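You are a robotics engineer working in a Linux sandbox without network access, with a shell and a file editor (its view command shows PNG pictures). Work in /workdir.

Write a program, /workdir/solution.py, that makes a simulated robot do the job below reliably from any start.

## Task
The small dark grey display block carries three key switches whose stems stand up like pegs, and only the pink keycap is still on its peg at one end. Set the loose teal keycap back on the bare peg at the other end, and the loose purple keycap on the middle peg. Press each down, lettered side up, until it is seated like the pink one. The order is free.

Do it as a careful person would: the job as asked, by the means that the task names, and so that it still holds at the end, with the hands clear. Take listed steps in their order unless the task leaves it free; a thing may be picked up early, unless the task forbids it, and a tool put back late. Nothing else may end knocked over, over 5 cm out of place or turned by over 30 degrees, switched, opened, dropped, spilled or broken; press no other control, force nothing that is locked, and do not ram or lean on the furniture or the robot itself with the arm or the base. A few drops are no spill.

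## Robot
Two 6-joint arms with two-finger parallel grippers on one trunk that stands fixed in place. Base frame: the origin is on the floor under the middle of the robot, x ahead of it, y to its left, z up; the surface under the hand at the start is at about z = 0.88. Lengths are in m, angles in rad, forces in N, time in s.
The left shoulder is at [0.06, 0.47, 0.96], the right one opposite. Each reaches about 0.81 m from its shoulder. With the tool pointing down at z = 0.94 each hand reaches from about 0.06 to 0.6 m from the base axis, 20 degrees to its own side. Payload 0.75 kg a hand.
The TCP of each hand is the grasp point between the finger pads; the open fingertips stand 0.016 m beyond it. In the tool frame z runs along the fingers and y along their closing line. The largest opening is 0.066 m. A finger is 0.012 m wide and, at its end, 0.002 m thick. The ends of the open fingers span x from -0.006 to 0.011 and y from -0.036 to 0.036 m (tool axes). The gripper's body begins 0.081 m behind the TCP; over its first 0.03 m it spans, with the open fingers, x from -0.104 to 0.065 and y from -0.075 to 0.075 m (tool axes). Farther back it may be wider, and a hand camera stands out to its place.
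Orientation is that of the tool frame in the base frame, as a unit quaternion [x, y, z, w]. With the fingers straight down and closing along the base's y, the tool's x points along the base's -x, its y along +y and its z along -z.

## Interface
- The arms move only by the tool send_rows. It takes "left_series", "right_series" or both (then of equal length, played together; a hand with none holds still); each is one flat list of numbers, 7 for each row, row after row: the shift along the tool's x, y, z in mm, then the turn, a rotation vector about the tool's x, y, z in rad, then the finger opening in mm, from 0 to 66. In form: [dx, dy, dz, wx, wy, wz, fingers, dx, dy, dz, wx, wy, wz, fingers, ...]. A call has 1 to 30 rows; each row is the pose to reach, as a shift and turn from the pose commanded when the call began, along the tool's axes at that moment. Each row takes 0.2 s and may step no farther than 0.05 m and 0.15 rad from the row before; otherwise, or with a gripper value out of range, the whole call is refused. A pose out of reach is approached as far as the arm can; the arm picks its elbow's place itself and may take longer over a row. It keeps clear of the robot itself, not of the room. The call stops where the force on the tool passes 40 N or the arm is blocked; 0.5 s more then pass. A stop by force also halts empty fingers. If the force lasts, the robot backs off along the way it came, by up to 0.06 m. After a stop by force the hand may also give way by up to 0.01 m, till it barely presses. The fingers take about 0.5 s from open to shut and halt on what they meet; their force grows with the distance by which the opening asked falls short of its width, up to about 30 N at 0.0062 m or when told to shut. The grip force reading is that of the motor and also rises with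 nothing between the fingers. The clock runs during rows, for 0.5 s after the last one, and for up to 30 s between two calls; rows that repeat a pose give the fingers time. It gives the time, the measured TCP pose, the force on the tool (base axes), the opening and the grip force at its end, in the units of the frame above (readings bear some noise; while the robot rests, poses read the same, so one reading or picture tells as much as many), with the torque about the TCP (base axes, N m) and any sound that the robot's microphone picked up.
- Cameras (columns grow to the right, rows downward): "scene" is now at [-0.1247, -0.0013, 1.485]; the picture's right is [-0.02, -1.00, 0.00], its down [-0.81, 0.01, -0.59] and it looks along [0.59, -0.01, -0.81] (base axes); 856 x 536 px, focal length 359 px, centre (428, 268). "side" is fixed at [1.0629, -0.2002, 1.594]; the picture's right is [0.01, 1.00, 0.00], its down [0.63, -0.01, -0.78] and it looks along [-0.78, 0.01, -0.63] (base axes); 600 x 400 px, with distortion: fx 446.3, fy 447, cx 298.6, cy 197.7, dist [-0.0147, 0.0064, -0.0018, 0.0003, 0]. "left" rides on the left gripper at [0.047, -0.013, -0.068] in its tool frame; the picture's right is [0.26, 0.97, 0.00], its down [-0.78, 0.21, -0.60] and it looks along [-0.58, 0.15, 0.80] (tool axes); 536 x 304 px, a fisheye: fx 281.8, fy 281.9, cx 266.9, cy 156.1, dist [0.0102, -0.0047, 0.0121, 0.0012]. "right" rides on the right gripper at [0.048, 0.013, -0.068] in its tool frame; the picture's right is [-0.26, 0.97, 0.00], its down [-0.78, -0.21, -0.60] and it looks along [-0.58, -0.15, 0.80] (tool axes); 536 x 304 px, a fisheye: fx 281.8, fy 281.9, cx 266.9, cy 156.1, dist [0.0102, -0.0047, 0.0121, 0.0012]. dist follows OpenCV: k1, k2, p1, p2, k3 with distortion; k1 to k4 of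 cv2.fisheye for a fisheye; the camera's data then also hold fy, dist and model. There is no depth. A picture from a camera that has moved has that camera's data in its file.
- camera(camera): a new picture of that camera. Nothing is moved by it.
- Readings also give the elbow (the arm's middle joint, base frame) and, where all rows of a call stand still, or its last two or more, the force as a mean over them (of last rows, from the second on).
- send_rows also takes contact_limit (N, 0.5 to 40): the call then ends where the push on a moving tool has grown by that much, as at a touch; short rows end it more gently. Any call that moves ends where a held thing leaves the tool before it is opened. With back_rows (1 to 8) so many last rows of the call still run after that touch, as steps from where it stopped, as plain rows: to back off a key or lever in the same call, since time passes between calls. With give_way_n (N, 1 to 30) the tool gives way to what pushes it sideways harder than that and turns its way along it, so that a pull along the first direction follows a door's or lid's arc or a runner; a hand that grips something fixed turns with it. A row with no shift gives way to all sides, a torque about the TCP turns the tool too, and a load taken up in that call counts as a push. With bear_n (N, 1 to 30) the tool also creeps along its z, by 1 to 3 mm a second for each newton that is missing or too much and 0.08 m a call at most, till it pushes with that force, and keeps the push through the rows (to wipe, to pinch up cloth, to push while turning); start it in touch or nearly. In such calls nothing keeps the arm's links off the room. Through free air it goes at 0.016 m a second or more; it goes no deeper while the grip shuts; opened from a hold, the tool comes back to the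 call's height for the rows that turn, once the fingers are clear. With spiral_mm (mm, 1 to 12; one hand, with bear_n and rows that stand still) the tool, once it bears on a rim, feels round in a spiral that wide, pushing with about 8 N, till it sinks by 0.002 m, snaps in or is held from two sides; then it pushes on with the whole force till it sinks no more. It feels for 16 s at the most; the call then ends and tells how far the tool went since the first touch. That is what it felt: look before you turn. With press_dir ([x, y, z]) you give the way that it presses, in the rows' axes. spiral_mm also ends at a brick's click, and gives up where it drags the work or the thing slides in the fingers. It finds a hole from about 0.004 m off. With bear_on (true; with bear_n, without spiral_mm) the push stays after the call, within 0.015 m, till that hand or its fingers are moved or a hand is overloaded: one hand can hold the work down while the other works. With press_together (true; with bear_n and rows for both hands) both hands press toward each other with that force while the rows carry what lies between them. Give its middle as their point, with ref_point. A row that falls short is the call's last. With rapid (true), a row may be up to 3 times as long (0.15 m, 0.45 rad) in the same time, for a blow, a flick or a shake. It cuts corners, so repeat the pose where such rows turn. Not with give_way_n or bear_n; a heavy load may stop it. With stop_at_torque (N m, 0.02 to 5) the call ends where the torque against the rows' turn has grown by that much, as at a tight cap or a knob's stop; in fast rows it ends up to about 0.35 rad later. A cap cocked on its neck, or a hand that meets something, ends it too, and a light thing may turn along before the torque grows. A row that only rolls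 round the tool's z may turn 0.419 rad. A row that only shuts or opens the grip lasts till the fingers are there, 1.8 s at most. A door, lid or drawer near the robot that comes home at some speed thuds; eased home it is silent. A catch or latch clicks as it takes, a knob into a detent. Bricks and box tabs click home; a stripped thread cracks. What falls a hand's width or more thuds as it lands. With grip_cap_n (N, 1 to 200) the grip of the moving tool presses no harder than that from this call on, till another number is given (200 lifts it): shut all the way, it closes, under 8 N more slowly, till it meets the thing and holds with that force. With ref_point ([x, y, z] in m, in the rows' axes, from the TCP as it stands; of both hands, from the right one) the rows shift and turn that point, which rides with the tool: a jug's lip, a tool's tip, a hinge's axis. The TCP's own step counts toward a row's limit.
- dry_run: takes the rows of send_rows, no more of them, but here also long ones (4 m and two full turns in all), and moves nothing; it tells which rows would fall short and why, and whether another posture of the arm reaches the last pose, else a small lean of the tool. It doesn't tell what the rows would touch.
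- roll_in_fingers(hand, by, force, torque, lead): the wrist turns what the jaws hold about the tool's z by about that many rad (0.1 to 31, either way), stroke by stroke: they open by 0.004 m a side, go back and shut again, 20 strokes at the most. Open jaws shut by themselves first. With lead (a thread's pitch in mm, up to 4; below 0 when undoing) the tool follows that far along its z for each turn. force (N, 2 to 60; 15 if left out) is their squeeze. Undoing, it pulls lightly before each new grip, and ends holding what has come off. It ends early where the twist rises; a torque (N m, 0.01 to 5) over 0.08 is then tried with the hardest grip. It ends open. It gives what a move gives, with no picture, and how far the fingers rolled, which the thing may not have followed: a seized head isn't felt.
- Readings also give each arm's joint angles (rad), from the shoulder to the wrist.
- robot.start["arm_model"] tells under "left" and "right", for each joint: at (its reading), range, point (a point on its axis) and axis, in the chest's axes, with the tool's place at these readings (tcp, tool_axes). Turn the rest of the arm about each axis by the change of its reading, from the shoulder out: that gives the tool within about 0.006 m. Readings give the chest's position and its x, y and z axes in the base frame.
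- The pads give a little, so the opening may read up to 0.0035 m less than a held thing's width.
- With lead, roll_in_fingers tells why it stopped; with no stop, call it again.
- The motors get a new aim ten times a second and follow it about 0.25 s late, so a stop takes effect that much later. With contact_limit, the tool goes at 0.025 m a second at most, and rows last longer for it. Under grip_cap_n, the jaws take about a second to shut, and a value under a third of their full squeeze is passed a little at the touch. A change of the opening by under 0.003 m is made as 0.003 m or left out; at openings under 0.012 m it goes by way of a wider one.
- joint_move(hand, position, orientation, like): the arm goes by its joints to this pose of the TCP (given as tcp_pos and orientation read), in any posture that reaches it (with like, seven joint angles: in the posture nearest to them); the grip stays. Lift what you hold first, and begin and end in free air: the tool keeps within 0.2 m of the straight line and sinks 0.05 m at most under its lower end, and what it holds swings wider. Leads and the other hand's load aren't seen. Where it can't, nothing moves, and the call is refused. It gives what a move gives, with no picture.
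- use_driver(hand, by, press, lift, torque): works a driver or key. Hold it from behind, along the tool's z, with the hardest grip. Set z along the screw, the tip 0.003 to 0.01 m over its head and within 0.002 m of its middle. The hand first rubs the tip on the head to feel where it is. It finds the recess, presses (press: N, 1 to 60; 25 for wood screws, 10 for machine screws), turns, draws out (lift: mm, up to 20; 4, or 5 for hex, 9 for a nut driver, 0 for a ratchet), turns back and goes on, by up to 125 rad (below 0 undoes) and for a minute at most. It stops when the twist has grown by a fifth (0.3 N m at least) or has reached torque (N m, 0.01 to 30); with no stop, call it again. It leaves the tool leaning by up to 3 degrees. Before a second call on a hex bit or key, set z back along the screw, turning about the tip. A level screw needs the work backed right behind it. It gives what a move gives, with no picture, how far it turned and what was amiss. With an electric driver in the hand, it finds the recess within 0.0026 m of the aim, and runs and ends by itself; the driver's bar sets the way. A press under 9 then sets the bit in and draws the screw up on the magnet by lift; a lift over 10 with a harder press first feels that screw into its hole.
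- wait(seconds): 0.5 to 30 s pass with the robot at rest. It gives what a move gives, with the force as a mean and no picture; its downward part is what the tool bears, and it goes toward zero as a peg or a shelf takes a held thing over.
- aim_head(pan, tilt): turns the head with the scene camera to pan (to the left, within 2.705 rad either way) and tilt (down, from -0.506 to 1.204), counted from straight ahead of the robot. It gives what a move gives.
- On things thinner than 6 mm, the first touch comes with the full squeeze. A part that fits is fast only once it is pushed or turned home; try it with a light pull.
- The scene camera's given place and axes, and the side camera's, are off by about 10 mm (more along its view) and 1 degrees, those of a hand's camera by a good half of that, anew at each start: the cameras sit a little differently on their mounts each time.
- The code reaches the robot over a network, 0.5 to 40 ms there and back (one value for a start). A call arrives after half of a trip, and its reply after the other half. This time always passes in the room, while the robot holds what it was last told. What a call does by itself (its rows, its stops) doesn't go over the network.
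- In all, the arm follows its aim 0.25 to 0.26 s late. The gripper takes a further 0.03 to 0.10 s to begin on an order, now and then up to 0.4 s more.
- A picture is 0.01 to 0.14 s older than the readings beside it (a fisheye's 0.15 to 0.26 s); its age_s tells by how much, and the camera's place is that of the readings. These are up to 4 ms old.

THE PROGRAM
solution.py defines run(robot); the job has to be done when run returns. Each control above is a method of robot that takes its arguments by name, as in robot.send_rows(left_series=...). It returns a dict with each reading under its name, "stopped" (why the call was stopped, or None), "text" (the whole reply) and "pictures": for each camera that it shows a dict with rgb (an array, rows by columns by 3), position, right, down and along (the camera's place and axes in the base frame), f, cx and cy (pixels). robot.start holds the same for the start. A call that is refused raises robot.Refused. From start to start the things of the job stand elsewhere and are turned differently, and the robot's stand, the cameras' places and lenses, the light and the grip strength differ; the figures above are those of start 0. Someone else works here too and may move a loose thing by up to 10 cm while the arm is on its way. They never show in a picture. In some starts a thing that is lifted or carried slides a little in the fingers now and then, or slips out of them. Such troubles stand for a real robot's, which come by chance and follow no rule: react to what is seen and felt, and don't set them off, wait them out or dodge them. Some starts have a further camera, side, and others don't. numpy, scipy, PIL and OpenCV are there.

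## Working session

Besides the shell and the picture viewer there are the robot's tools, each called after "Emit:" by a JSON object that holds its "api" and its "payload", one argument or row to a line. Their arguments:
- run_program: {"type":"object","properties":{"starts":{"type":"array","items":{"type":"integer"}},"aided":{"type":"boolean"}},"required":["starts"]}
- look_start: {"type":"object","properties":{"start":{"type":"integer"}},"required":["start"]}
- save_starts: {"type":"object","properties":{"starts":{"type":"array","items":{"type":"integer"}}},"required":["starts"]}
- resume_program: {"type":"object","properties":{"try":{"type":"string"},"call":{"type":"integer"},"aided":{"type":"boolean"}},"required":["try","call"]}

Start 0 reads:
clock: 0.0
left_tcp_pos: [0.3151, 0.1622, 1.1026]
left_orientation: [0.001, 1.0, 0.004, -0.004]
left_ft_force: [-0.8, 0.5, -0.3]
left_moment: [-0.03, -0.05, 0.04]
left_opening: 0.066
left_gripper_force: 0.0
left_joint angles: [0.878, 0.164, 0.0, 1.218, 0.002, 1.772, 0.876]
left_elbow: [0.129, 0.3868, 1.2459]
right_tcp_pos: [0.3633, -0.6715, 1.0433]
right_orientation: [0.0, 1.0, 0.01, -0.014]
right_ft_force: [-0.4, 0.4, 0.8]
right_moment: [0.05, 0.08, 0.02]
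right_opening: 0.066
right_gripper_force: 0.1
right_joint angles: [-0.586, 0.04, 0.0, 1.58, 0.0, 1.559, -0.586]
right_elbow: [0.1189, -0.5102, 1.2571]
chest position: [-0.0001, 0.0001, 0.9599]
chest axes: [[1.0, -0.0002, 0.0], [0.0002, 1.0, 0.0], [0.0, 0.0, 1.0]]
head pan, tilt: [-0.016, 0.939]
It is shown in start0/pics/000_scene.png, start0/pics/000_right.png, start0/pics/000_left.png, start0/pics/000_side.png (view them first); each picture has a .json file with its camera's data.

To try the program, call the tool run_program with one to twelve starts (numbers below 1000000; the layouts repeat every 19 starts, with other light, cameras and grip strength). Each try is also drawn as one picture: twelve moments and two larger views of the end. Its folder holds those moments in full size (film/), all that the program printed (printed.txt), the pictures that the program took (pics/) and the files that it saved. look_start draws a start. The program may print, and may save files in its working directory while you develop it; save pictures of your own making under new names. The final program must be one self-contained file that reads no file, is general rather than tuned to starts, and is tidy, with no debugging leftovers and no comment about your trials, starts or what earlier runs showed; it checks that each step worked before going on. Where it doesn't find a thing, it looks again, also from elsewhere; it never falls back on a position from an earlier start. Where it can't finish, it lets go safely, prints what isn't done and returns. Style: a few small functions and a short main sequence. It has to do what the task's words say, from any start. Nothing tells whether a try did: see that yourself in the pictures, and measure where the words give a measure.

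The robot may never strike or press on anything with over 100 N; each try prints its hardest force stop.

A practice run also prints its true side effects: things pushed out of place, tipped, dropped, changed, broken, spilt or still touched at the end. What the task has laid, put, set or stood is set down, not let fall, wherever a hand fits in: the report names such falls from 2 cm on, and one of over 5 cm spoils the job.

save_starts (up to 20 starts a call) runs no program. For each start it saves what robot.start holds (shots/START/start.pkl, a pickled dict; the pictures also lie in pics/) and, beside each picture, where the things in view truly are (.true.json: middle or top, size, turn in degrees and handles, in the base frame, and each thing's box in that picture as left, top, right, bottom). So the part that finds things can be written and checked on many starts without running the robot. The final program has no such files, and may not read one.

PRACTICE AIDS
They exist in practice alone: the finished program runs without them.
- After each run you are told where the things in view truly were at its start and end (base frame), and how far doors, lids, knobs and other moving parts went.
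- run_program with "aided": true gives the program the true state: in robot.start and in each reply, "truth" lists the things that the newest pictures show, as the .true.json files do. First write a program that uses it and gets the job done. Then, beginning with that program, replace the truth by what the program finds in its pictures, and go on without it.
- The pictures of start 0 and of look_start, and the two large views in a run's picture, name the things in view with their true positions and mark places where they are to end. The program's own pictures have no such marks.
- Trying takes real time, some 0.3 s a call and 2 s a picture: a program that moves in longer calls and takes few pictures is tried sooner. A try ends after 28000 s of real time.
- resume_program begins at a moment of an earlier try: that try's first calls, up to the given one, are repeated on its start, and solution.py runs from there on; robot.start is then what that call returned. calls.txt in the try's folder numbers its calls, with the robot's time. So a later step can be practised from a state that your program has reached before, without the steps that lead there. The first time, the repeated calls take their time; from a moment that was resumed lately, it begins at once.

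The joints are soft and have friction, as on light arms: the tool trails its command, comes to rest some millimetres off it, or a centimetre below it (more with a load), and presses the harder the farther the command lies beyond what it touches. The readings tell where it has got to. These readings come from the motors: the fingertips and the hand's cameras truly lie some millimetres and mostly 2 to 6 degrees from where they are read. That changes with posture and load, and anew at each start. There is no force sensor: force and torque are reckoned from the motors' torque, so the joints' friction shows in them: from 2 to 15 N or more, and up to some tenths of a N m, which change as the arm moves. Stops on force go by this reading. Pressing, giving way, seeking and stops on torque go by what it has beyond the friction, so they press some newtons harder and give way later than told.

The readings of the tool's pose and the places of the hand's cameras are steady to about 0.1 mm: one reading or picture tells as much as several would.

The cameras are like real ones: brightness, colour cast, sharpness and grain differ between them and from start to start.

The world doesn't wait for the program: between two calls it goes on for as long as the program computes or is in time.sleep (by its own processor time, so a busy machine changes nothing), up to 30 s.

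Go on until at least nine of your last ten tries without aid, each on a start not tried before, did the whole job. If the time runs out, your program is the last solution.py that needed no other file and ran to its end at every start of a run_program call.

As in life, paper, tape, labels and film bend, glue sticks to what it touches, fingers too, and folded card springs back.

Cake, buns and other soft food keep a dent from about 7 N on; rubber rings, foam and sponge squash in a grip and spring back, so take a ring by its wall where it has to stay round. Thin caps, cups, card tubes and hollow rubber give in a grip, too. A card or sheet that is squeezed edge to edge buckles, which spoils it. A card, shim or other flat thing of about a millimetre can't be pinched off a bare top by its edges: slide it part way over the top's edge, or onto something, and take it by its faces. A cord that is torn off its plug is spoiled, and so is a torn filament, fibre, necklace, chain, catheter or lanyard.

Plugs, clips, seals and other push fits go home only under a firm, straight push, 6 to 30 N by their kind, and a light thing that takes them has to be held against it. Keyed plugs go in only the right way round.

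```bash
cd /workdir; ls -laR . | head -60; cat start0/pics/*.json; nproc; free -g; python3 -V; python3 -c "import cv2, scipy, numpy; print(cv2.__version__, scipy.__version__, numpy.__version__)"
```

```text
.:
total 16
drwxr-xr-x  4 agent agent 4096 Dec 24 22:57 .
drwxr-xr-x 22 root  root  4096 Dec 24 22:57 ..
drwxr-xr-x  2 agent agent 4096 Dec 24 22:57 pics
drwxr-xr-x  3 agent agent 4096 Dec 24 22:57 start0

./pics:
total 8
drwxr-xr-x 2 agent agent 4096 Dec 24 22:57 .
drwxr-xr-x 4 agent agent 4096 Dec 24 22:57 ..

./start0:
total 12
drwxr-xr-x 3 agent agent 4096 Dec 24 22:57 .
drwxr-xr-x 4 agent agent 4096 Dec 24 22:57 ..
drwxr-xr-x 2 agent agent 4096 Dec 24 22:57 pics

./start0/pics:
total 1532
drwxr-xr-x 2 agent agent   4096 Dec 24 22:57 .
drwxr-xr-x 3 agent agent   4096 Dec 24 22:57 ..
-rw-r--r-- 1 agent agent    273 Jan  1  1970 000_left.json
-rw-r--r-- 1 agent agent 265339 Jan  1  1970 000_left.png
-rw-r--r-- 1 agent agent    275 Jan  1  1970 000_right.json
-rw-r--r-- 1 agent agent 256242 Jan  1  1970 000_right.png
-rw-r--r-- 1 agent agent    199 Jan  1  1970 000_scene.json
-rw-r--r-- 1 agent agent 665100 Jan  1  1970 000_scene.png
-rw-r--r-- 1 agent agent    272 Jan  1  1970 000_side.json
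-rw-r--r-- 1 agent agent 350919 Jan  1  1970 000_side.png
{"position": [0.2685, 0.1488, 1.1714], "right": [-0.2547, 0.967, 0.0101], "down": [0.7811, 0.1996, 0.5918], "along": [0.5702, 0.1586, -0.8061], "f": 281.8, "cx": 266.9, "cy": 156.1, "fy": 281.9, "dist": [0.0102, -0.0047, 0.0121, 0.0012], "model": "fisheye", "age_s": 0.203}{"position": [0.3167, -0.6612, 1.112], "right": [0.2567, 0.9664, 0.0112], "down": [0.7924, -0.2171, 0.5702], "along": [0.5534, -0.1375, -0.8214], "f": 281.8, "cx": 266.9, "cy": 156.1, "fy": 281.9, "dist": [0.0102, -0.0047, 0.0121, 0.0012], "model": "fisheye", "age_s": 0.192}{"position": [-0.1247, -0.0013, 1.485], "right": [-0.0155, -0.9999, 0.0], "down": [-0.8064, 0.0125, -0.5913], "along": [0.5912, -0.0091, -0.8065], "f": 358.9, "cx": 428.0, "cy": 268.0, "age_s": 0.12}{"position": [1.0629, -0.2002, 1.594], "right": [0.0091, 1.0, 0.0], "down": [0.6318, -0.0057, -0.7751], "along": [-0.7751, 0.007, -0.6318], "f": 446.3, "cx": 298.6, "cy": 197.7, "fy": 447.0, "dist": [-0.0147, 0.0064, -0.0018, 0.0003, 0], "model": "radial", "age_s": 0.116}2
               total        used        free      shared  buff/cache   available
Mem:               3           0           3           0           0           3
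Swap:              0           0           0
Python 3.13.15
4.12.0 1.16.1 2.3.5
```

View /workdir/start0/pics/000_scene.png

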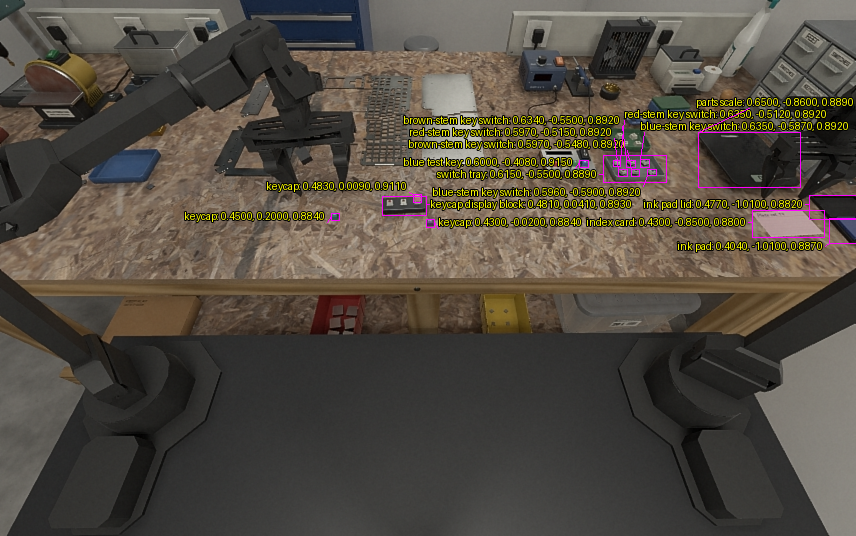

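View /workdir/start0/pics/000_right.png

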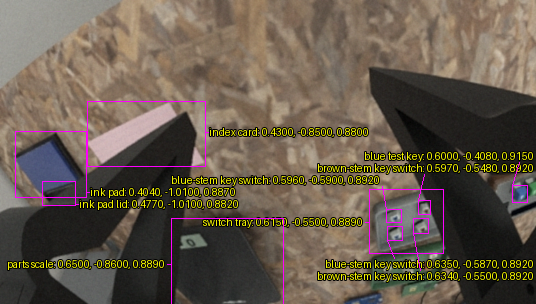

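View /workdir/start0/pics/000_left.png

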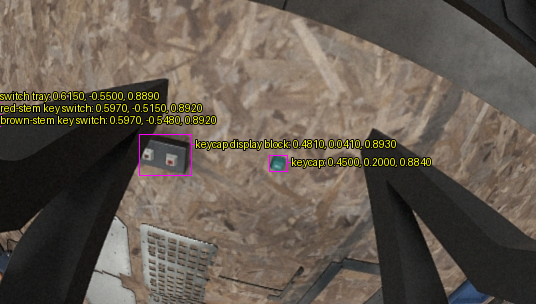

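View /workdir/start0/pics/000_side.png

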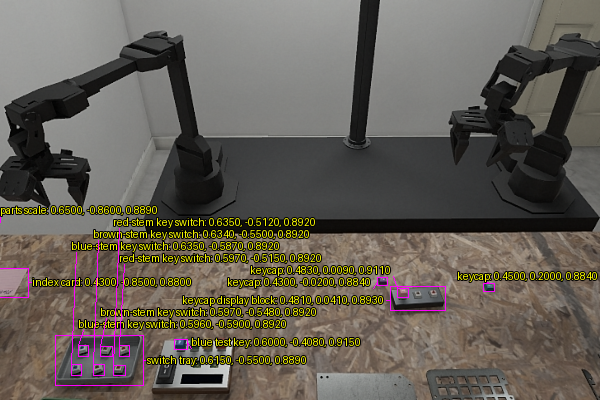

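Emit:
{"api": "save_starts", "payload": {
  "starts": [0,1,2,3,4,5,6,7,8,9,10,11,12,13,14,15,16,17,18]
}}

```text
shots/0: start.pkl, pics/000_scene.true.json, pics/000_right.true.json, pics/000_left.true.json, pics/000_side.true.json
shots/1: start.pkl, pics/000_scene.true.json, pics/000_right.true.json, pics/000_left.true.json, pics/000_side.true.json
shots/2: start.pkl, pics/000_scene.true.json, pics/000_right.true.json, pics/000_left.true.json, pics/000_side.true.json
shots/3: start.pkl, pics/000_scene.true.json, pics/000_right.true.json, pics/000_left.true.json, pics/000_side.true.json
shots/4: start.pkl, pics/000_scene.true.json, pics/000_right.true.json, pics/000_left.true.json, pics/000_side.true.json
shots/5: start.pkl, pics/000_scene.true.json, pics/000_right.true.json, pics/000_left.true.json, pics/000_side.true.json
shots/6: start.pkl, pics/000_scene.true.json, pics/000_right.true.json, pics/000_left.true.json, pics/000_side.true.json
shots/7: start.pkl, pics/000_scene.true.json, pics/000_right.true.json, pics/000_left.true.json, pics/000_side.true.json
shots/8: start.pkl, pics/000_scene.true.json, pics/000_right.true.json, pics/000_left.true.json, pics/000_side.true.json
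shots/9: start.pkl, pics/000_scene.true.json, pics/000_right.true.json, pics/000_left.true.json, pics/000_side.true.json
shots/10: start.pkl, pics/000_scene.true.json, pics/000_right.true.json, pics/000_left.true.json, pics/000_side.true.json
shots/11: start.pkl, pics/000_scene.true.json, pics/000_right.true.json, pics/000_left.true.json, pics/000_side.true.json
shots/12: start.pkl, pics/000_scene.true.json, pics/000_right.true.json, pics/000_left.true.json, pics/000_side.true.json
shots/13: start.pkl, pics/000_scene.true.json, pics/000_right.true.json, pics/000_left.true.json, pics/000_side.true.json
shots/14: start.pkl, pics/000_scene.true.json, pics/000_right.true.json, pics/000_left.true.json, pics/000_side.true.json
shots/15: start.pkl, pics/000_scene.true.json, pics/000_right.true.json, pics/000_left.true.json, pics/000_side.true.json
shots/16: start.pkl, pics/000_scene.true.json, pics/000_right.true.json, pics/000_left.true.json, pics/000_side.true.json
shots/17: start.pkl, pics/000_scene.true.json, pics/000_right.true.json, pics/000_left.true.json, pics/000_side.true.json
shots/18: start.pkl, pics/000_scene.true.json, pics/000_right.true.json, pics/000_left.true.json, pics/000_side.true.json
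```

```bash
cd /workdir; ls shots/0 shots/0/pics; cat shots/0/pics/000_scene.true.json; python3 -c "
import pickle
s=pickle.load(open('shots/0/start.pkl','rb'))
for k,v in s.items():
    if k=='pictures':
        for c,p in v.items(): print(c,{a:(b if a!='rgb' else b.shape) for a,b in p.items()})
    else: print(k,repr(v))
"
```

```text
shots/0:
pics
start.pkl

shots/0/pics:
000_left.json
000_left.png
000_left.true.json
000_right.json
000_right.png
000_right.true.json
000_scene.json
000_scene.png
000_scene.true.json
000_side.json
000_side.png
000_side.true.json
{"time_s": 0.0, "things": [{"name": "keycap display block", "centre": [0.481, 0.041, 0.893], "size": [0.1, 0.04, 0.026], "yaw": -86.0, "tilt": 0, "foot_top_z": [0.88, 0.906], "box": [382, 196, 426, 215]}, {"name": "index card", "centre": [0.43, -0.85, 0.88], "size": [0.127, 0.076, 0.0], "yaw": -86.0, "tilt": 0, "foot_top_z": [0.88, 0.88], "box": [752, 210, 824, 237]}, {"name": "keycap", "centre": [0.45, 0.2, 0.884], "size": [0.018, 0.018, 0.009], "yaw": -90.0, "tilt": 0, "foot_top_z": [0.88, 0.889], "box": [331, 213, 339, 220]}, {"name": "blue-stem key switch", "centre": [0.596, -0.59, 0.892], "size": [0.016, 0.016, 0.015], "yaw": -71.0, "tilt": 0, "foot_top_z": [0.884, 0.899], "box": [647, 169, 656, 175]}, {"name": "keycap", "centre": [0.483, 0.009, 0.911], "size": [0.018, 0.018, 0.009], "yaw": -86.0, "tilt": 0, "foot_top_z": [0.907, 0.916], "box": [413, 194, 421, 202]}, {"name": "brown-stem key switch", "centre": [0.597, -0.548, 0.892], "size": [0.016, 0.016, 0.015], "yaw": -96.0, "tilt": 0, "foot_top_z": [0.884, 0.899], "box": [631, 169, 639, 176]}, {"name": "keycap", "centre": [0.43, -0.02, 0.884], "size": [0.018, 0.018, 0.009], "yaw": -90.0, "tilt": 0, "foot_top_z": [0.88, 0.889], "box": [426, 219, 434, 227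]}, {"name": "red-stem key switch", "centre": [0.597, -0.515, 0.892], "size": [0.016, 0.016, 0.015], "yaw": -66.0, "tilt": 0, "foot_top_z": [0.884, 0.899], "box": [618, 169, 627, 176]}, {"name": "switch tray", "centre": [0.615, -0.55, 0.889], "size": [0.13, 0.085, 0.018], "yaw": -88.0, "tilt": 0, "foot_top_z": [0.88, 0.898], "box": [603, 155, 666, 182]}, {"name": "blue-stem key switch", "centre": [0.635, -0.587, 0.892], "size": [0.016, 0.016, 0.015], "yaw": -69.0, "tilt": 0, "foot_top_z": [0.884, 0.899], "box": [640, 159, 649, 167]}, {"name": "brown-stem key switch", "centre": [0.634, -0.55, 0.892], "size": [0.016, 0.016, 0.015], "yaw": -66.0, "tilt": 0, "foot_top_z": [0.884, 0.899], "box": [626, 160, 635, 167]}, {"name": "red-stem key switch", "centre": [0.635, -0.512, 0.892], "size": [0.016, 0.016, 0.015], "yaw": -91.0, "tilt": 0, "foot_top_z": [0.884, 0.899], "box": [613, 160, 620, 166]}, {"name": "ink pad", "centre": [0.404, -1.01, 0.887], "size": [0.11, 0.072, 0.013], "yaw": -90.0, "tilt": 0, "foot_top_z": [0.88, 0.893], "box": [829, 218, 856, 243]}, {"name": "parts scale", "centre": [0.65, -0.86, 0.889], "size": [0.17, 0.22, 0.018], "yaw": -90.0, "tilt": 0, "foot_top_z": [0.88, 0.898], "box": [698, 132, 800, 187]}, {"name": "blue test key", "centre": [0.6, -0.408, 0.915], "handles": [[0.6, -0.408, 0.921]], "moves": "slides", "axis": [0.0, 0.0, -1.0], "now": -0.0, "shut_open": [0.0, 0.004], "box": [579, 160, 588, 167]}, {"name": "ink pad lid", "centre": [0.477, -1.01, 0.882], "handles": [[0.514, -1.01, 0.885]], "moves": "turns", "axis": [0.0, 1.0, 0.0], "pivot": [0.441, -1.01, 0.888], "now": 180.0, "shut_open": [0.0, 180.0], "box": [809, 195, 856, 219]}]}stopped None
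text 'clock: 0.0\nleft_tcp_pos: [0.3151, 0.1622, 1.1026]\nleft_orientation: [0.001, 1.0, 0.004, -0.004]\nleft_ft_force: [-0.8, 0.5, -0.3]\nleft_moment: [-0.03, -0.05, 0.04]\nleft_opening: 0.066\nleft_gripper_force: 0.0\nleft_joint angles: [0.878, 0.164, 0.0, 1.218, 0.002, 1.772, 0.876]\nleft_elbow: [0.129, 0.3868, 1.2459]\nright_tcp_pos: [0.3633, -0.6715, 1.0433]\nright_orientation: [0.0, 1.0, 0.01, -0.014]\nright_ft_force: [-0.4, 0.4, 0.8]\nright_moment: [0.05, 0.08, 0.02]\nright_opening: 0.066\nright_gripper_force: 0.1\nright_joint angles: [-0.586, 0.04, 0.0, 1.58, 0.0, 1.559, -0.586]\nright_elbow: [0.1189, -0.5102, 1.2571]\nchest position: [-0.0001, 0.0001, 0.9599]\nchest axes: [[1.0, -0.0002, 0.0], [0.0002, 1.0, 0.0], [0.0, 0.0, 1.0]]\nhead pan, tilt: [-0.016, 0.939]'
clock 0.0
left_tcp_pos [0.3151, 0.1622, 1.1026]
left_orientation [0.001, 1.0, 0.004, -0.004]
left_ft_force [-0.8, 0.5, -0.3]
left_moment [-0.03, -0.05, 0.04]
left_opening 0.066
left_gripper_force 0.0
left_joint angles [0.878, 0.164, 0.0, 1.218, 0.002, 1.772, 0.876]
left_elbow [0.129, 0.3868, 1.2459]
right_tcp_pos [0.3633, -0.6715, 1.0433]
right_orientation [0.0, 1.0, 0.01, -0.014]
right_ft_force [-0.4, 0.4, 0.8]
right_moment [0.05, 0.08, 0.02]
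right_opening 0.066
right_gripper_force 0.1
right_joint angles [-0.586, 0.04, 0.0, 1.58, 0.0, 1.559, -0.586]
right_elbow [0.1189, -0.5102, 1.2571]
chest position [-0.0001, 0.0001, 0.9599]
chest axes [[1.0, -0.0002, 0.0], [0.0002, 1.0, 0.0], [0.0, 0.0, 1.0]]
head pan, tilt [-0.016, 0.939]
scene {'position': array([-1.247e-01, -1.300e-03,  1.485e+00]), 'right': array([-0.0155, -0.9999,  0.    ]), 'down': array([-0.8064,  0.0125, -0.5913]), 'along': array([ 0.5912, -0.0091, -0.8065]), 'f': 358.9, 'cx': 428.0, 'cy': 268.0, 'age_s': 0.12, 'rgb': (536, 856, 3)}
right {'position': array([ 0.3167, -0.6612,  1.112 ]), 'right': array([0.2567, 0.9664, 0.0112]), 'down': array([ 0.7924, -0.2171,  0.5702]), 'along': array([ 0.5534, -0.1375, -0.8214]), 'f': 281.8, 'cx': 266.9, 'cy': 156.1, 'fy': 281.9, 'dist': array([ 0.0102, -0.0047,  0.0121,  0.0012]), 'model': 'fisheye', 'age_s': 0.192, 'rgb': (304, 536, 3)}
left {'position': array([0.2685, 0.1488, 1.1714]), 'right': array([-0.2547,  0.967 ,  0.0101]), 'down': array([0.7811, 0.1996, 0.5918]), 'along': array([ 0.5702,  0.1586, -0.8061]), 'f': 281.8, 'cx': 266.9, 'cy': 156.1, 'fy': 281.9, 'dist': array([ 0.0102, -0.0047,  0.0121,  0.0012]), 'model': 'fisheye', 'age_s': 0.203, 'rgb': (304, 536, 3)}
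side {'position': array([ 1.0629, -0.2002,  1.594 ]), 'right': array([0.0091, 1.    , 0.    ]), 'down': array([ 0.6318, -0.0057, -0.7751]), 'along': array([-0.7751,  0.007 , -0.6318]), 'f': 446.3, 'cx': 298.6, 'cy': 197.7, 'fy': 447.0, 'dist': array([-0.0147,  0.0064, -0.0018,  0.0003,  0.    ]), 'model': 'radial', 'age_s': 0.116, 'rgb': (400, 600, 3)}
arm_model {'left': {'at': [0.87825, 0.16354, 0.0, 1.21911, 0.00157, 1.77168, 0.8765], 'range': [[-3.05433, 3.05433], [-1.81514, 1.22173], [0.0, 0.0], [0.03491, 3.10669], [-3.05433, 3.05433], [-1.8326, 2.19911], [-3.05433, 3.05433]], 'point': [[0.06, 0.47, -0.048], [0.06, 0.47, 0.0], [0.06, 0.47, 0.0], [0.1287, 0.3872, 0.2863], [0.2541, 0.236, 0.3237], [0.3169, 0.1604, 0.3425], [0.3159, 0.1613, 0.2377]], 'axis': [[0.0, 0.0, -1.0], [0.7696, 0.6385, 0.0], [0.0, 0.0, 0.0], [0.7696, 0.6385, 0.0], [-0.6272, 0.756, -0.1872], [0.7698, 0.6383, -0.0015], [0.0091, -0.0087, 0.9999]], 'slides': [False, False, False, False, False, False, False], 'tcp': [0.3151, 0.1621, 0.1427], 'tool_axes': [[-1.0, 0.0011, 0.0084], [0.0012, 1.0, 0.0087], [-0.0083, 0.0087, -0.9999]]}, 'right': {'at': [-0.58643, 0.03979, 0.0, 1.57935, 0.00017, 1.55788, -0.58643], 'range': [[-3.05433, 3.05433], [-1.81514, 1.22173], [0.0, 0.0], [0.03491, 3.10669], [-3.05433, 3.05433], [-1.8326, 2.19911], [-3.05433, 3.05433]], 'point': [[0.06, -0.47, -0.0481], [0.06, -0.47, 0.0], [0.06, -0.47, 0.0], [0.1195, -0.5095, 0.2974], [0.2859, -0.6201, 0.2877], [0.3691, -0.6753, 0.2829], [0.366, -0.6733, 0.1782]], 'axis': [[0.0, 0.0, 1.0], [0.5534, 0.8329, 0.0], [0.0, 0.0, 0.0], [0.5534, 0.8329, 0.0], [0.832, -0.5527, -0.0482], [0.5534, 0.8329, 0.0002], [-0.0293, 0.0196, -0.9994]], 'slides': [False, False, False, False, False, False, False], 'tcp': [0.3633, -0.6714, 0.0833], 'tool_axes':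 [[-0.9996, 0.0004, 0.0285], [0.001, 0.9998, 0.0196], [-0.0285, 0.0196, -0.9994]]}}
```

```bash
cd /workdir; cat > /tmp/l.py <<'E'
import pickle, json, numpy as np
for i in range(19):
    s=pickle.load(open(f'shots/{i}/start.pkl','rb'))
    th={}
    for c in s['pictures']:
        for t in json.load(open(f'shots/{i}/pics/000_{c}.true.json'))['things']:
            th[(t['name'],tuple(t['centre']))]=t
    print(i,list(s['pictures']),s['left_tcp_pos'],s['right_tcp_pos'],s['head pan, tilt'],s['pictures']['scene']['position'],s['pictures']['scene']['f'],s['chest position'], s['pictures']['left']['f'])
    for t in th.values():
        if 'keycap' in t['name']: print('    ',t['name'],t['centre'],t['yaw'],t['tilt'],t['size'],t['foot_top_z'])
E
python3 /tmp/l.py
python3 - <<'E'
from PIL import Image
ims=[Image.open(f'/workdir/shots/{i}/pics/000_scene.png') for i in range(19)]
for k in range(2):
    W=Image.new('RGB',(856*2,330*5))
    for j,im in enumerate(ims[k*10:k*10+10]):
        W.paste(im.crop((0,0,856,330)),((j%2)*856,(j//2)*330))
    W.save(f'/tmp/m{k}.png')
E
```

```text
0 ['scene', 'right', 'left', 'side'] [0.3151, 0.1622, 1.1026] [0.3633, -0.6715, 1.0433] [-0.016, 0.939] [-1.247e-01 -1.300e-03  1.485e+00] 358.9 [-0.0001, 0.0001, 0.9599] 281.8
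     keycap display block [0.481, 0.041, 0.893] -86.0 0 [0.1, 0.04, 0.026] [0.88, 0.906]
     keycap [0.45, 0.2, 0.884] -90.0 0 [0.018, 0.018, 0.009] [0.88, 0.889]
     keycap [0.483, 0.009, 0.911] -86.0 0 [0.018, 0.018, 0.009] [0.907, 0.916]
     keycap [0.43, -0.02, 0.884] -90.0 0 [0.018, 0.018, 0.009] [0.88, 0.889]
1 ['scene', 'right', 'left', 'side'] [0.2976, 0.1936, 1.1083] [0.2827, -0.0649, 1.0564] [-0.222, 0.853] [-0.1213 -0.0192  1.4922] 434.3 [-0.0, 0.0002, 0.9601] 281.8
     keycap display block [0.319, 0.061, 0.893] -79.0 0 [0.1, 0.04, 0.026] [0.88, 0.906]
     keycap [0.325, 0.03, 0.911] -79.0 0 [0.018, 0.018, 0.009] [0.907, 0.916]
     keycap [0.38, -0.07, 0.884] -90.0 0 [0.018, 0.018, 0.009] [0.88, 0.889]
     keycap [0.4, 0.15, 0.884] -90.0 0 [0.018, 0.018, 0.009] [0.88, 0.889]
2 ['scene', 'right', 'left', 'side'] [0.3618, 0.2097, 1.058] [0.2816, -0.0686, 1.0565] [-0.241, 0.997] [-0.1311 -0.0186  1.4804] 365.2 [0.0001, -0.0002, 0.9601] 281.8
     keycap display block [0.308, 0.07, 0.893] -149.0 0 [0.1, 0.04, 0.026] [0.88, 0.906]
     keycap [0.4, 0.15, 0.884] -90.0 0 [0.018, 0.018, 0.009] [0.88, 0.889]
     keycap [0.281, 0.054, 0.911] -149.0 0 [0.018, 0.018, 0.009] [0.907, 0.916]
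     keycap [0.38, -0.07, 0.884] -90.0 0 [0.018, 0.018, 0.009] [0.88, 0.889]
3 ['scene', 'right', 'left', 'side'] [0.3185, 0.1541, 1.0576] [0.2729, -0.0975, 1.0573] [0.215, 1.045] [-0.1344  0.0159  1.4766] 374.0 [0.0, 0.0, 0.9598] 281.8
     keycap display block [0.312, -0.003, 0.893] -163.0 0 [0.1, 0.04, 0.026] [0.88, 0.906]
     keycap [0.281, -0.013, 0.911] -163.0 0 [0.018, 0.018, 0.009] [0.907, 0.916]
     keycap [0.4, 0.15, 0.884] -90.0 0 [0.018, 0.018, 0.009] [0.88, 0.889]
     keycap [0.38, -0.07, 0.884] -90.0 0 [0.018, 0.018, 0.009] [0.88, 0.889]
4 ['scene', 'right', 'left', 'side'] [0.2929, 0.1997, 1.1122] [0.2809, -0.0717, 1.0568] [0.08, 0.761] [-0.1139  0.0075  1.5007] 350.1 [-0.0, 0.0, 0.96] 281.8
     keycap display block [0.478, 0.11, 0.893] 67.0 0 [0.1, 0.04, 0.026] [0.88, 0.906]
     keycap [0.38, -0.07, 0.884] -90.0 0 [0.018, 0.018, 0.009] [0.88, 0.889]
     keycap [0.4, 0.15, 0.884] -90.0 0 [0.018, 0.018, 0.009] [0.88, 0.889]
     keycap [0.491, 0.139, 0.911] 67.0 0 [0.018, 0.018, 0.009] [0.907, 0.916]
5 ['scene', 'right', 'left', 'side'] [0.3285, 0.132, 1.0572] [0.2711, -0.1033, 1.1059] [0.291, 1.025] [-0.1343  0.0219  1.4782] 423.2 [-0.0, -0.0, 0.9601] 281.8
     keycap display block [0.295, 0.033, 0.893] -64.0 0 [0.1, 0.04, 0.026] [0.88, 0.906]
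     keycap [0.4, 0.1, 0.884] -90.0 0 [0.018, 0.018, 0.009] [0.88, 0.889]
     keycap [0.309, 0.004, 0.911] -64.0 0 [0.018, 0.018, 0.009] [0.907, 0.916]
     keycap [0.38, -0.12, 0.884] -90.0 0 [0.018, 0.018, 0.009] [0.88, 0.889]
6 ['scene', 'right', 'left', 'side'] [0.371, 0.243, 1.0585] [0.2756, -0.0901, 1.0571] [-0.127, 0.979] [-0.1282 -0.01    1.4818] 339.0 [0.0, -0.0001, 0.9599] 281.8
     keycap display block [0.274, 0.002, 0.893] -33.0 0 [0.1, 0.04, 0.026] [0.88, 0.906]
     keycap [0.301, -0.016, 0.911] -33.0 0 [0.018, 0.018, 0.009] [0.907, 0.916]
     keycap [0.4, 0.15, 0.884] -90.0 0 [0.018, 0.018, 0.009] [0.88, 0.889]
     keycap [0.38, -0.07, 0.884] -90.0 0 [0.018, 0.018, 0.009] [0.88, 0.889]
7 ['scene', 'right', 'left', 'side'] [0.4038, 0.3127, 1.0582] [0.2874, -0.0398, 1.056] [-0.049, 0.77] [-0.1142 -0.0045  1.4998] 358.4 [0.0001, 0.0001, 0.9598] 281.8
     keycap display block [0.274, 0.13, 0.893] 83.0 0 [0.1, 0.04, 0.026] [0.88, 0.906]
     keycap [0.38, -0.02, 0.884] -90.0 0 [0.018, 0.018, 0.009] [0.88, 0.889]
     keycap [0.4, 0.2, 0.884] -90.0 0 [0.018, 0.018, 0.009] [0.88, 0.889]
     keycap [0.278, 0.162, 0.911] 83.0 0 [0.018, 0.018, 0.009] [0.907, 0.916]
8 ['scene', 'right', 'left', 'side'] [0.3062, 0.1783, 1.0924] [0.2752, -0.0919, 1.0572] [-0.045, 0.897] [-0.1221 -0.0039  1.4884] 319.4 [-0.0002, 0.0002, 0.9599] 281.8
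     keycap display block [0.281, 0.079, 0.893] 106.0 0 [0.1, 0.04, 0.026] [0.88, 0.906]
     keycap [0.272, 0.11, 0.911] 106.0 0 [0.018, 0.018, 0.009] [0.907, 0.916]
     keycap [0.38, -0.07, 0.884] -90.0 0 [0.018, 0.018, 0.009] [0.88, 0.889]
     keycap [0.4, 0.15, 0.884] -90.0 0 [0.018, 0.018, 0.009] [0.88, 0.889]
9 ['scene', 'right', 'left', 'side'] [0.271, 0.1041, 1.0961] [0.273, -0.0976, 1.0569] [-0.311, 0.867] [-0.1242 -0.0265  1.4909] 443.7 [0.0, 0.0001, 0.96] 281.8
     keycap display block [0.431, 0.024, 0.893] -54.0 0 [0.1, 0.04, 0.026] [0.88, 0.906]
     keycap [0.38, -0.12, 0.884] -90.0 0 [0.018, 0.018, 0.009] [0.88, 0.889]
     keycap [0.4, 0.1, 0.884] -90.0 0 [0.018, 0.018, 0.009] [0.88, 0.889]
     keycap [0.45, -0.002, 0.911] -54.0 0 [0.018, 0.018, 0.009] [0.907, 0.916]
10 ['scene', 'right', 'left', 'side'] [0.2992, 0.1898, 1.1051] [0.2877, -0.0364, 1.0561] [0.496, 1.03] [-0.1405  0.036   1.4778] 412.1 [0.0001, -0.0, 0.9599] 281.8
     keycap display block [0.256, 0.084, 0.893] -79.0 0 [0.1, 0.04, 0.026] [0.88, 0.906]
     keycap [0.262, 0.053, 0.911] -79.0 0 [0.018, 0.018, 0.009] [0.907, 0.916]
     keycap [0.38, -0.02, 0.884] -90.0 0 [0.018, 0.018, 0.009] [0.88, 0.889]
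     keycap [0.4, 0.2, 0.884] -90.0 0 [0.018, 0.018, 0.009] [0.88, 0.889]
11 ['scene', 'right', 'left', 'side'] [0.3454, 0.2359, 1.0581] [0.2822, -0.0673, 1.0561] [-0.075, 1.005] [-0.1298 -0.0057  1.4797] 390.1 [0.0001, -0.0, 0.96] 281.8
     keycap display block [0.299, 0.012, 0.893] -21.0 0 [0.1, 0.04, 0.026] [0.88, 0.906]
     keycap [0.329, 0.0, 0.911] -21.0 0 [0.018, 0.018, 0.009] [0.907, 0.916]
     keycap [0.4, 0.2, 0.884] -90.0 0 [0.018, 0.018, 0.009] [0.88, 0.889]
     keycap [0.38, -0.02, 0.884] -90.0 0 [0.018, 0.018, 0.009] [0.88, 0.889]
12 ['scene', 'right', 'left', 'side'] [0.2987, 0.1909, 1.0847] [0.2742, -0.0941, 1.0874] [0.065, 0.873] [-0.1205  0.0056  1.4906] 340.3 [0.0, 0.0, 0.96] 281.8
     keycap display block [0.291, 0.029, 0.893] -154.0 0 [0.1, 0.04, 0.026] [0.88, 0.906]
     keycap [0.262, 0.015, 0.911] -154.0 0 [0.018, 0.018, 0.009] [0.907, 0.916]
     keycap [0.4, 0.15, 0.884] -90.0 0 [0.018, 0.018, 0.009] [0.88, 0.889]
     keycap [0.38, -0.07, 0.884] -90.0 0 [0.018, 0.018, 0.009] [0.88, 0.889]
13 ['scene', 'right', 'left', 'side'] [0.3131, 0.1652, 1.0575] [0.2749, -0.0925, 1.0825] [-0.087, 1.037] [-0.1322 -0.0065  1.4774] 354.3 [0.0, 0.0, 0.9598] 281.8
     keycap display block [0.462, 0.068, 0.893] -58.0 0 [0.1, 0.04, 0.026] [0.88, 0.906]
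     keycap [0.4, 0.15, 0.884] -90.0 0 [0.018, 0.018, 0.009] [0.88, 0.889]
     keycap [0.38, -0.07, 0.884] -90.0 0 [0.018, 0.018, 0.009] [0.88, 0.889]
     keycap [0.479, 0.041, 0.911] -58.0 0 [0.018, 0.018, 0.009] [0.907, 0.916]
14 ['scene', 'right', 'left', 'side'] [0.3156, 0.161, 1.0581] [0.2754, -0.092, 1.057] [0.052, 0.735] [-0.1124  0.0051  1.5031] 418.7 [-0.0, 0.0, 0.9599] 281.8
     keycap display block [0.364, 0.021, 0.893] -38.0 0 [0.1, 0.04, 0.026] [0.88, 0.906]
     keycap [0.4, 0.1, 0.884] -90.0 0 [0.018, 0.018, 0.009] [0.88, 0.889]
     keycap [0.389, 0.001, 0.911] -38.0 0 [0.018, 0.018, 0.009] [0.907, 0.916]
     keycap [0.38, -0.12, 0.884] -90.0 0 [0.018, 0.018, 0.009] [0.88, 0.889]
15 ['scene', 'right', 'left', 'side'] [0.2681, 0.1122, 1.1015] [0.3063, -0.1786, 1.0988] [-0.426, 0.651] [-0.117  -0.0408  1.5113] 362.9 [0.0, -0.0, 0.9602] 281.8
     keycap display block [0.438, 0.04, 0.893] 176.0 0 [0.1, 0.04, 0.026] [0.88, 0.906]
     keycap [0.38, -0.12, 0.884] -90.0 0 [0.018, 0.018, 0.009] [0.88, 0.889]
     keycap [0.406, 0.042, 0.911] 176.0 0 [0.018, 0.018, 0.009] [0.907, 0.916]
     keycap [0.4, 0.1, 0.884] -90.0 0 [0.018, 0.018, 0.009] [0.88, 0.889]
16 ['scene', 'right', 'left', 'side'] [0.3097, 0.1726, 1.1233] [0.2802, -0.0755, 1.0568] [-0.091, 0.81] [-0.1168 -0.0082  1.4962] 402.3 [0.0001, 0.0, 0.9599] 281.8
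     keycap display block [0.273, 0.003, 0.893] 178.0 0 [0.1, 0.04, 0.026] [0.88, 0.906]
     keycap [0.241, 0.004, 0.911] 178.0 0 [0.018, 0.018, 0.009] [0.907, 0.916]
     keycap [0.38, -0.07, 0.884] -90.0 0 [0.018, 0.018, 0.009] [0.88, 0.889]
     keycap [0.4, 0.15, 0.884] -90.0 0 [0.018, 0.018, 0.009] [0.88, 0.889]
17 ['scene', 'right', 'left', 'side'] [0.3429, 0.2394, 1.0587] [0.287, -0.0411, 1.056] [0.141, 0.866] [-0.1207  0.0124  1.4912] 360.3 [-0.0003, 0.0002, 0.96] 281.8
     keycap display block [0.353, 0.072, 0.893] -88.0 0 [0.1, 0.04, 0.026] [0.88, 0.906]
     keycap [0.354, 0.04, 0.911] -88.0 0 [0.018, 0.018, 0.009] [0.907, 0.916]
     keycap [0.4, 0.2, 0.884] -90.0 0 [0.018, 0.018, 0.009] [0.88, 0.889]
     keycap [0.38, -0.02, 0.884] -90.0 0 [0.018, 0.018, 0.009] [0.88, 0.889]
18 ['scene', 'right', 'left', 'side'] [0.3451, 0.2372, 1.0984] [0.2837, -0.0594, 1.0568] [-0.108, 0.733] [-0.1127 -0.0101  1.5034] 340.6 [-0.0001, 0.0001, 0.9601] 281.8
     keycap display block [0.346, 0.124, 0.893] -69.0 0 [0.1, 0.04, 0.026] [0.88, 0.906]
     keycap [0.38, -0.02, 0.884] -90.0 0 [0.018, 0.018, 0.009] [0.88, 0.889]
     keycap [0.357, 0.094, 0.911] -69.0 0 [0.018, 0.018, 0.009] [0.907, 0.916]
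     keycap [0.4, 0.2, 0.884] -90.0 0 [0.018, 0.018, 0.009] [0.88, 0.889]
```

View /tmp/m0.png

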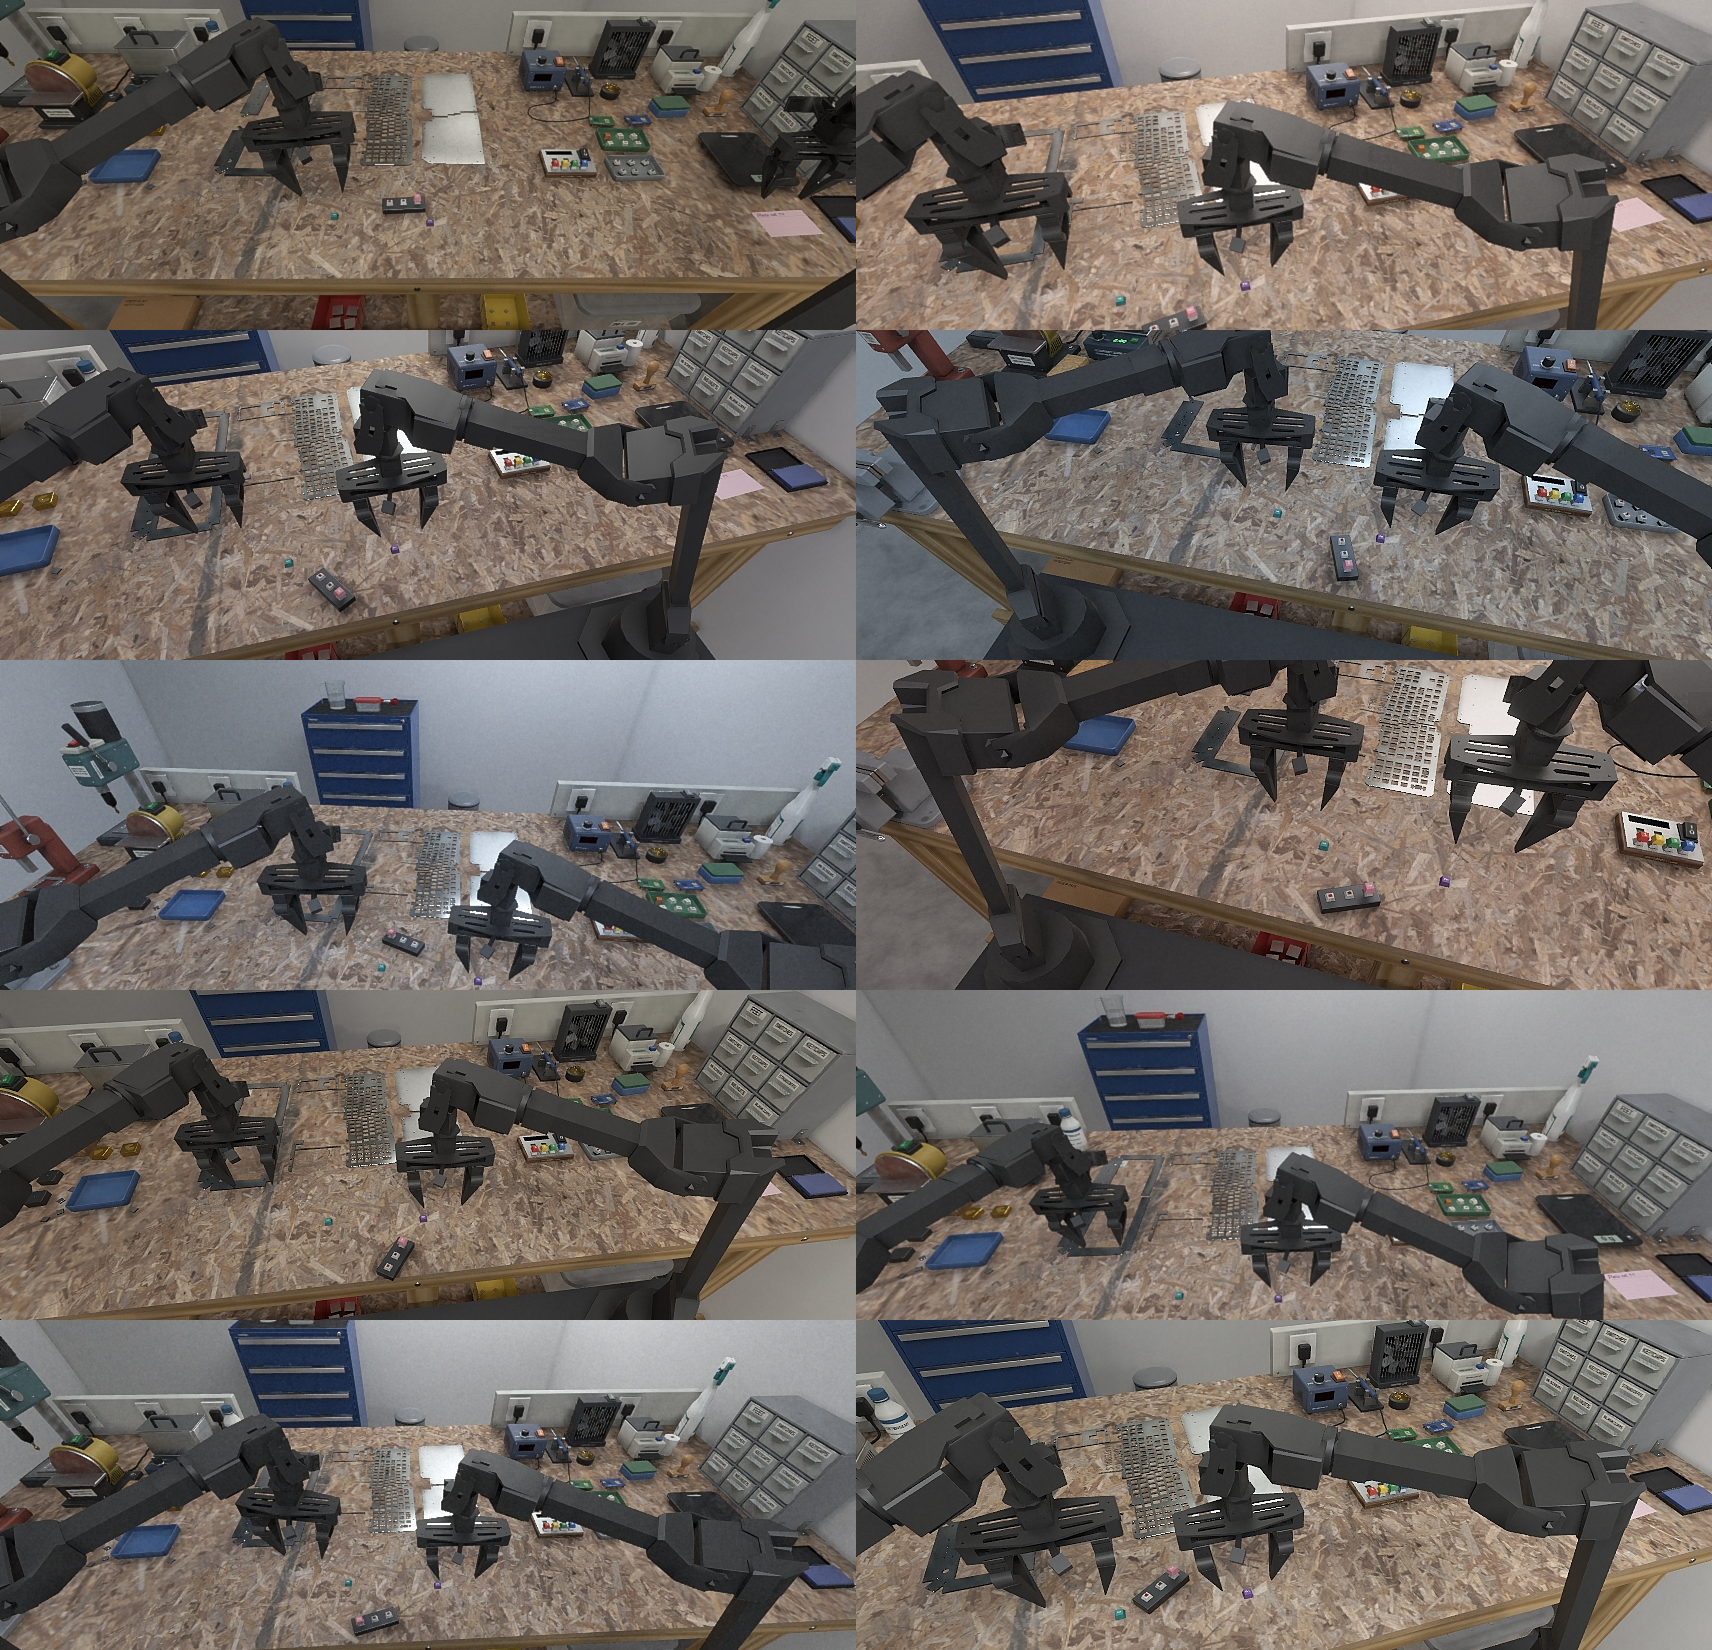

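```bash
cd /workdir; python3 - <<'E'
from PIL import Image
W=Image.new('RGB',(536*3,304*5))
k=0
for i in range(1,9):
    for c in ('left','right'):
        if k<15: W.paste(Image.open(f'/workdir/shots/{i}/pics/000_{c}.png'),((k%3)*536,(k//3)*304))
        k+=1
W.save('/tmp/m0.png')
E
```

```text
(no output)
```

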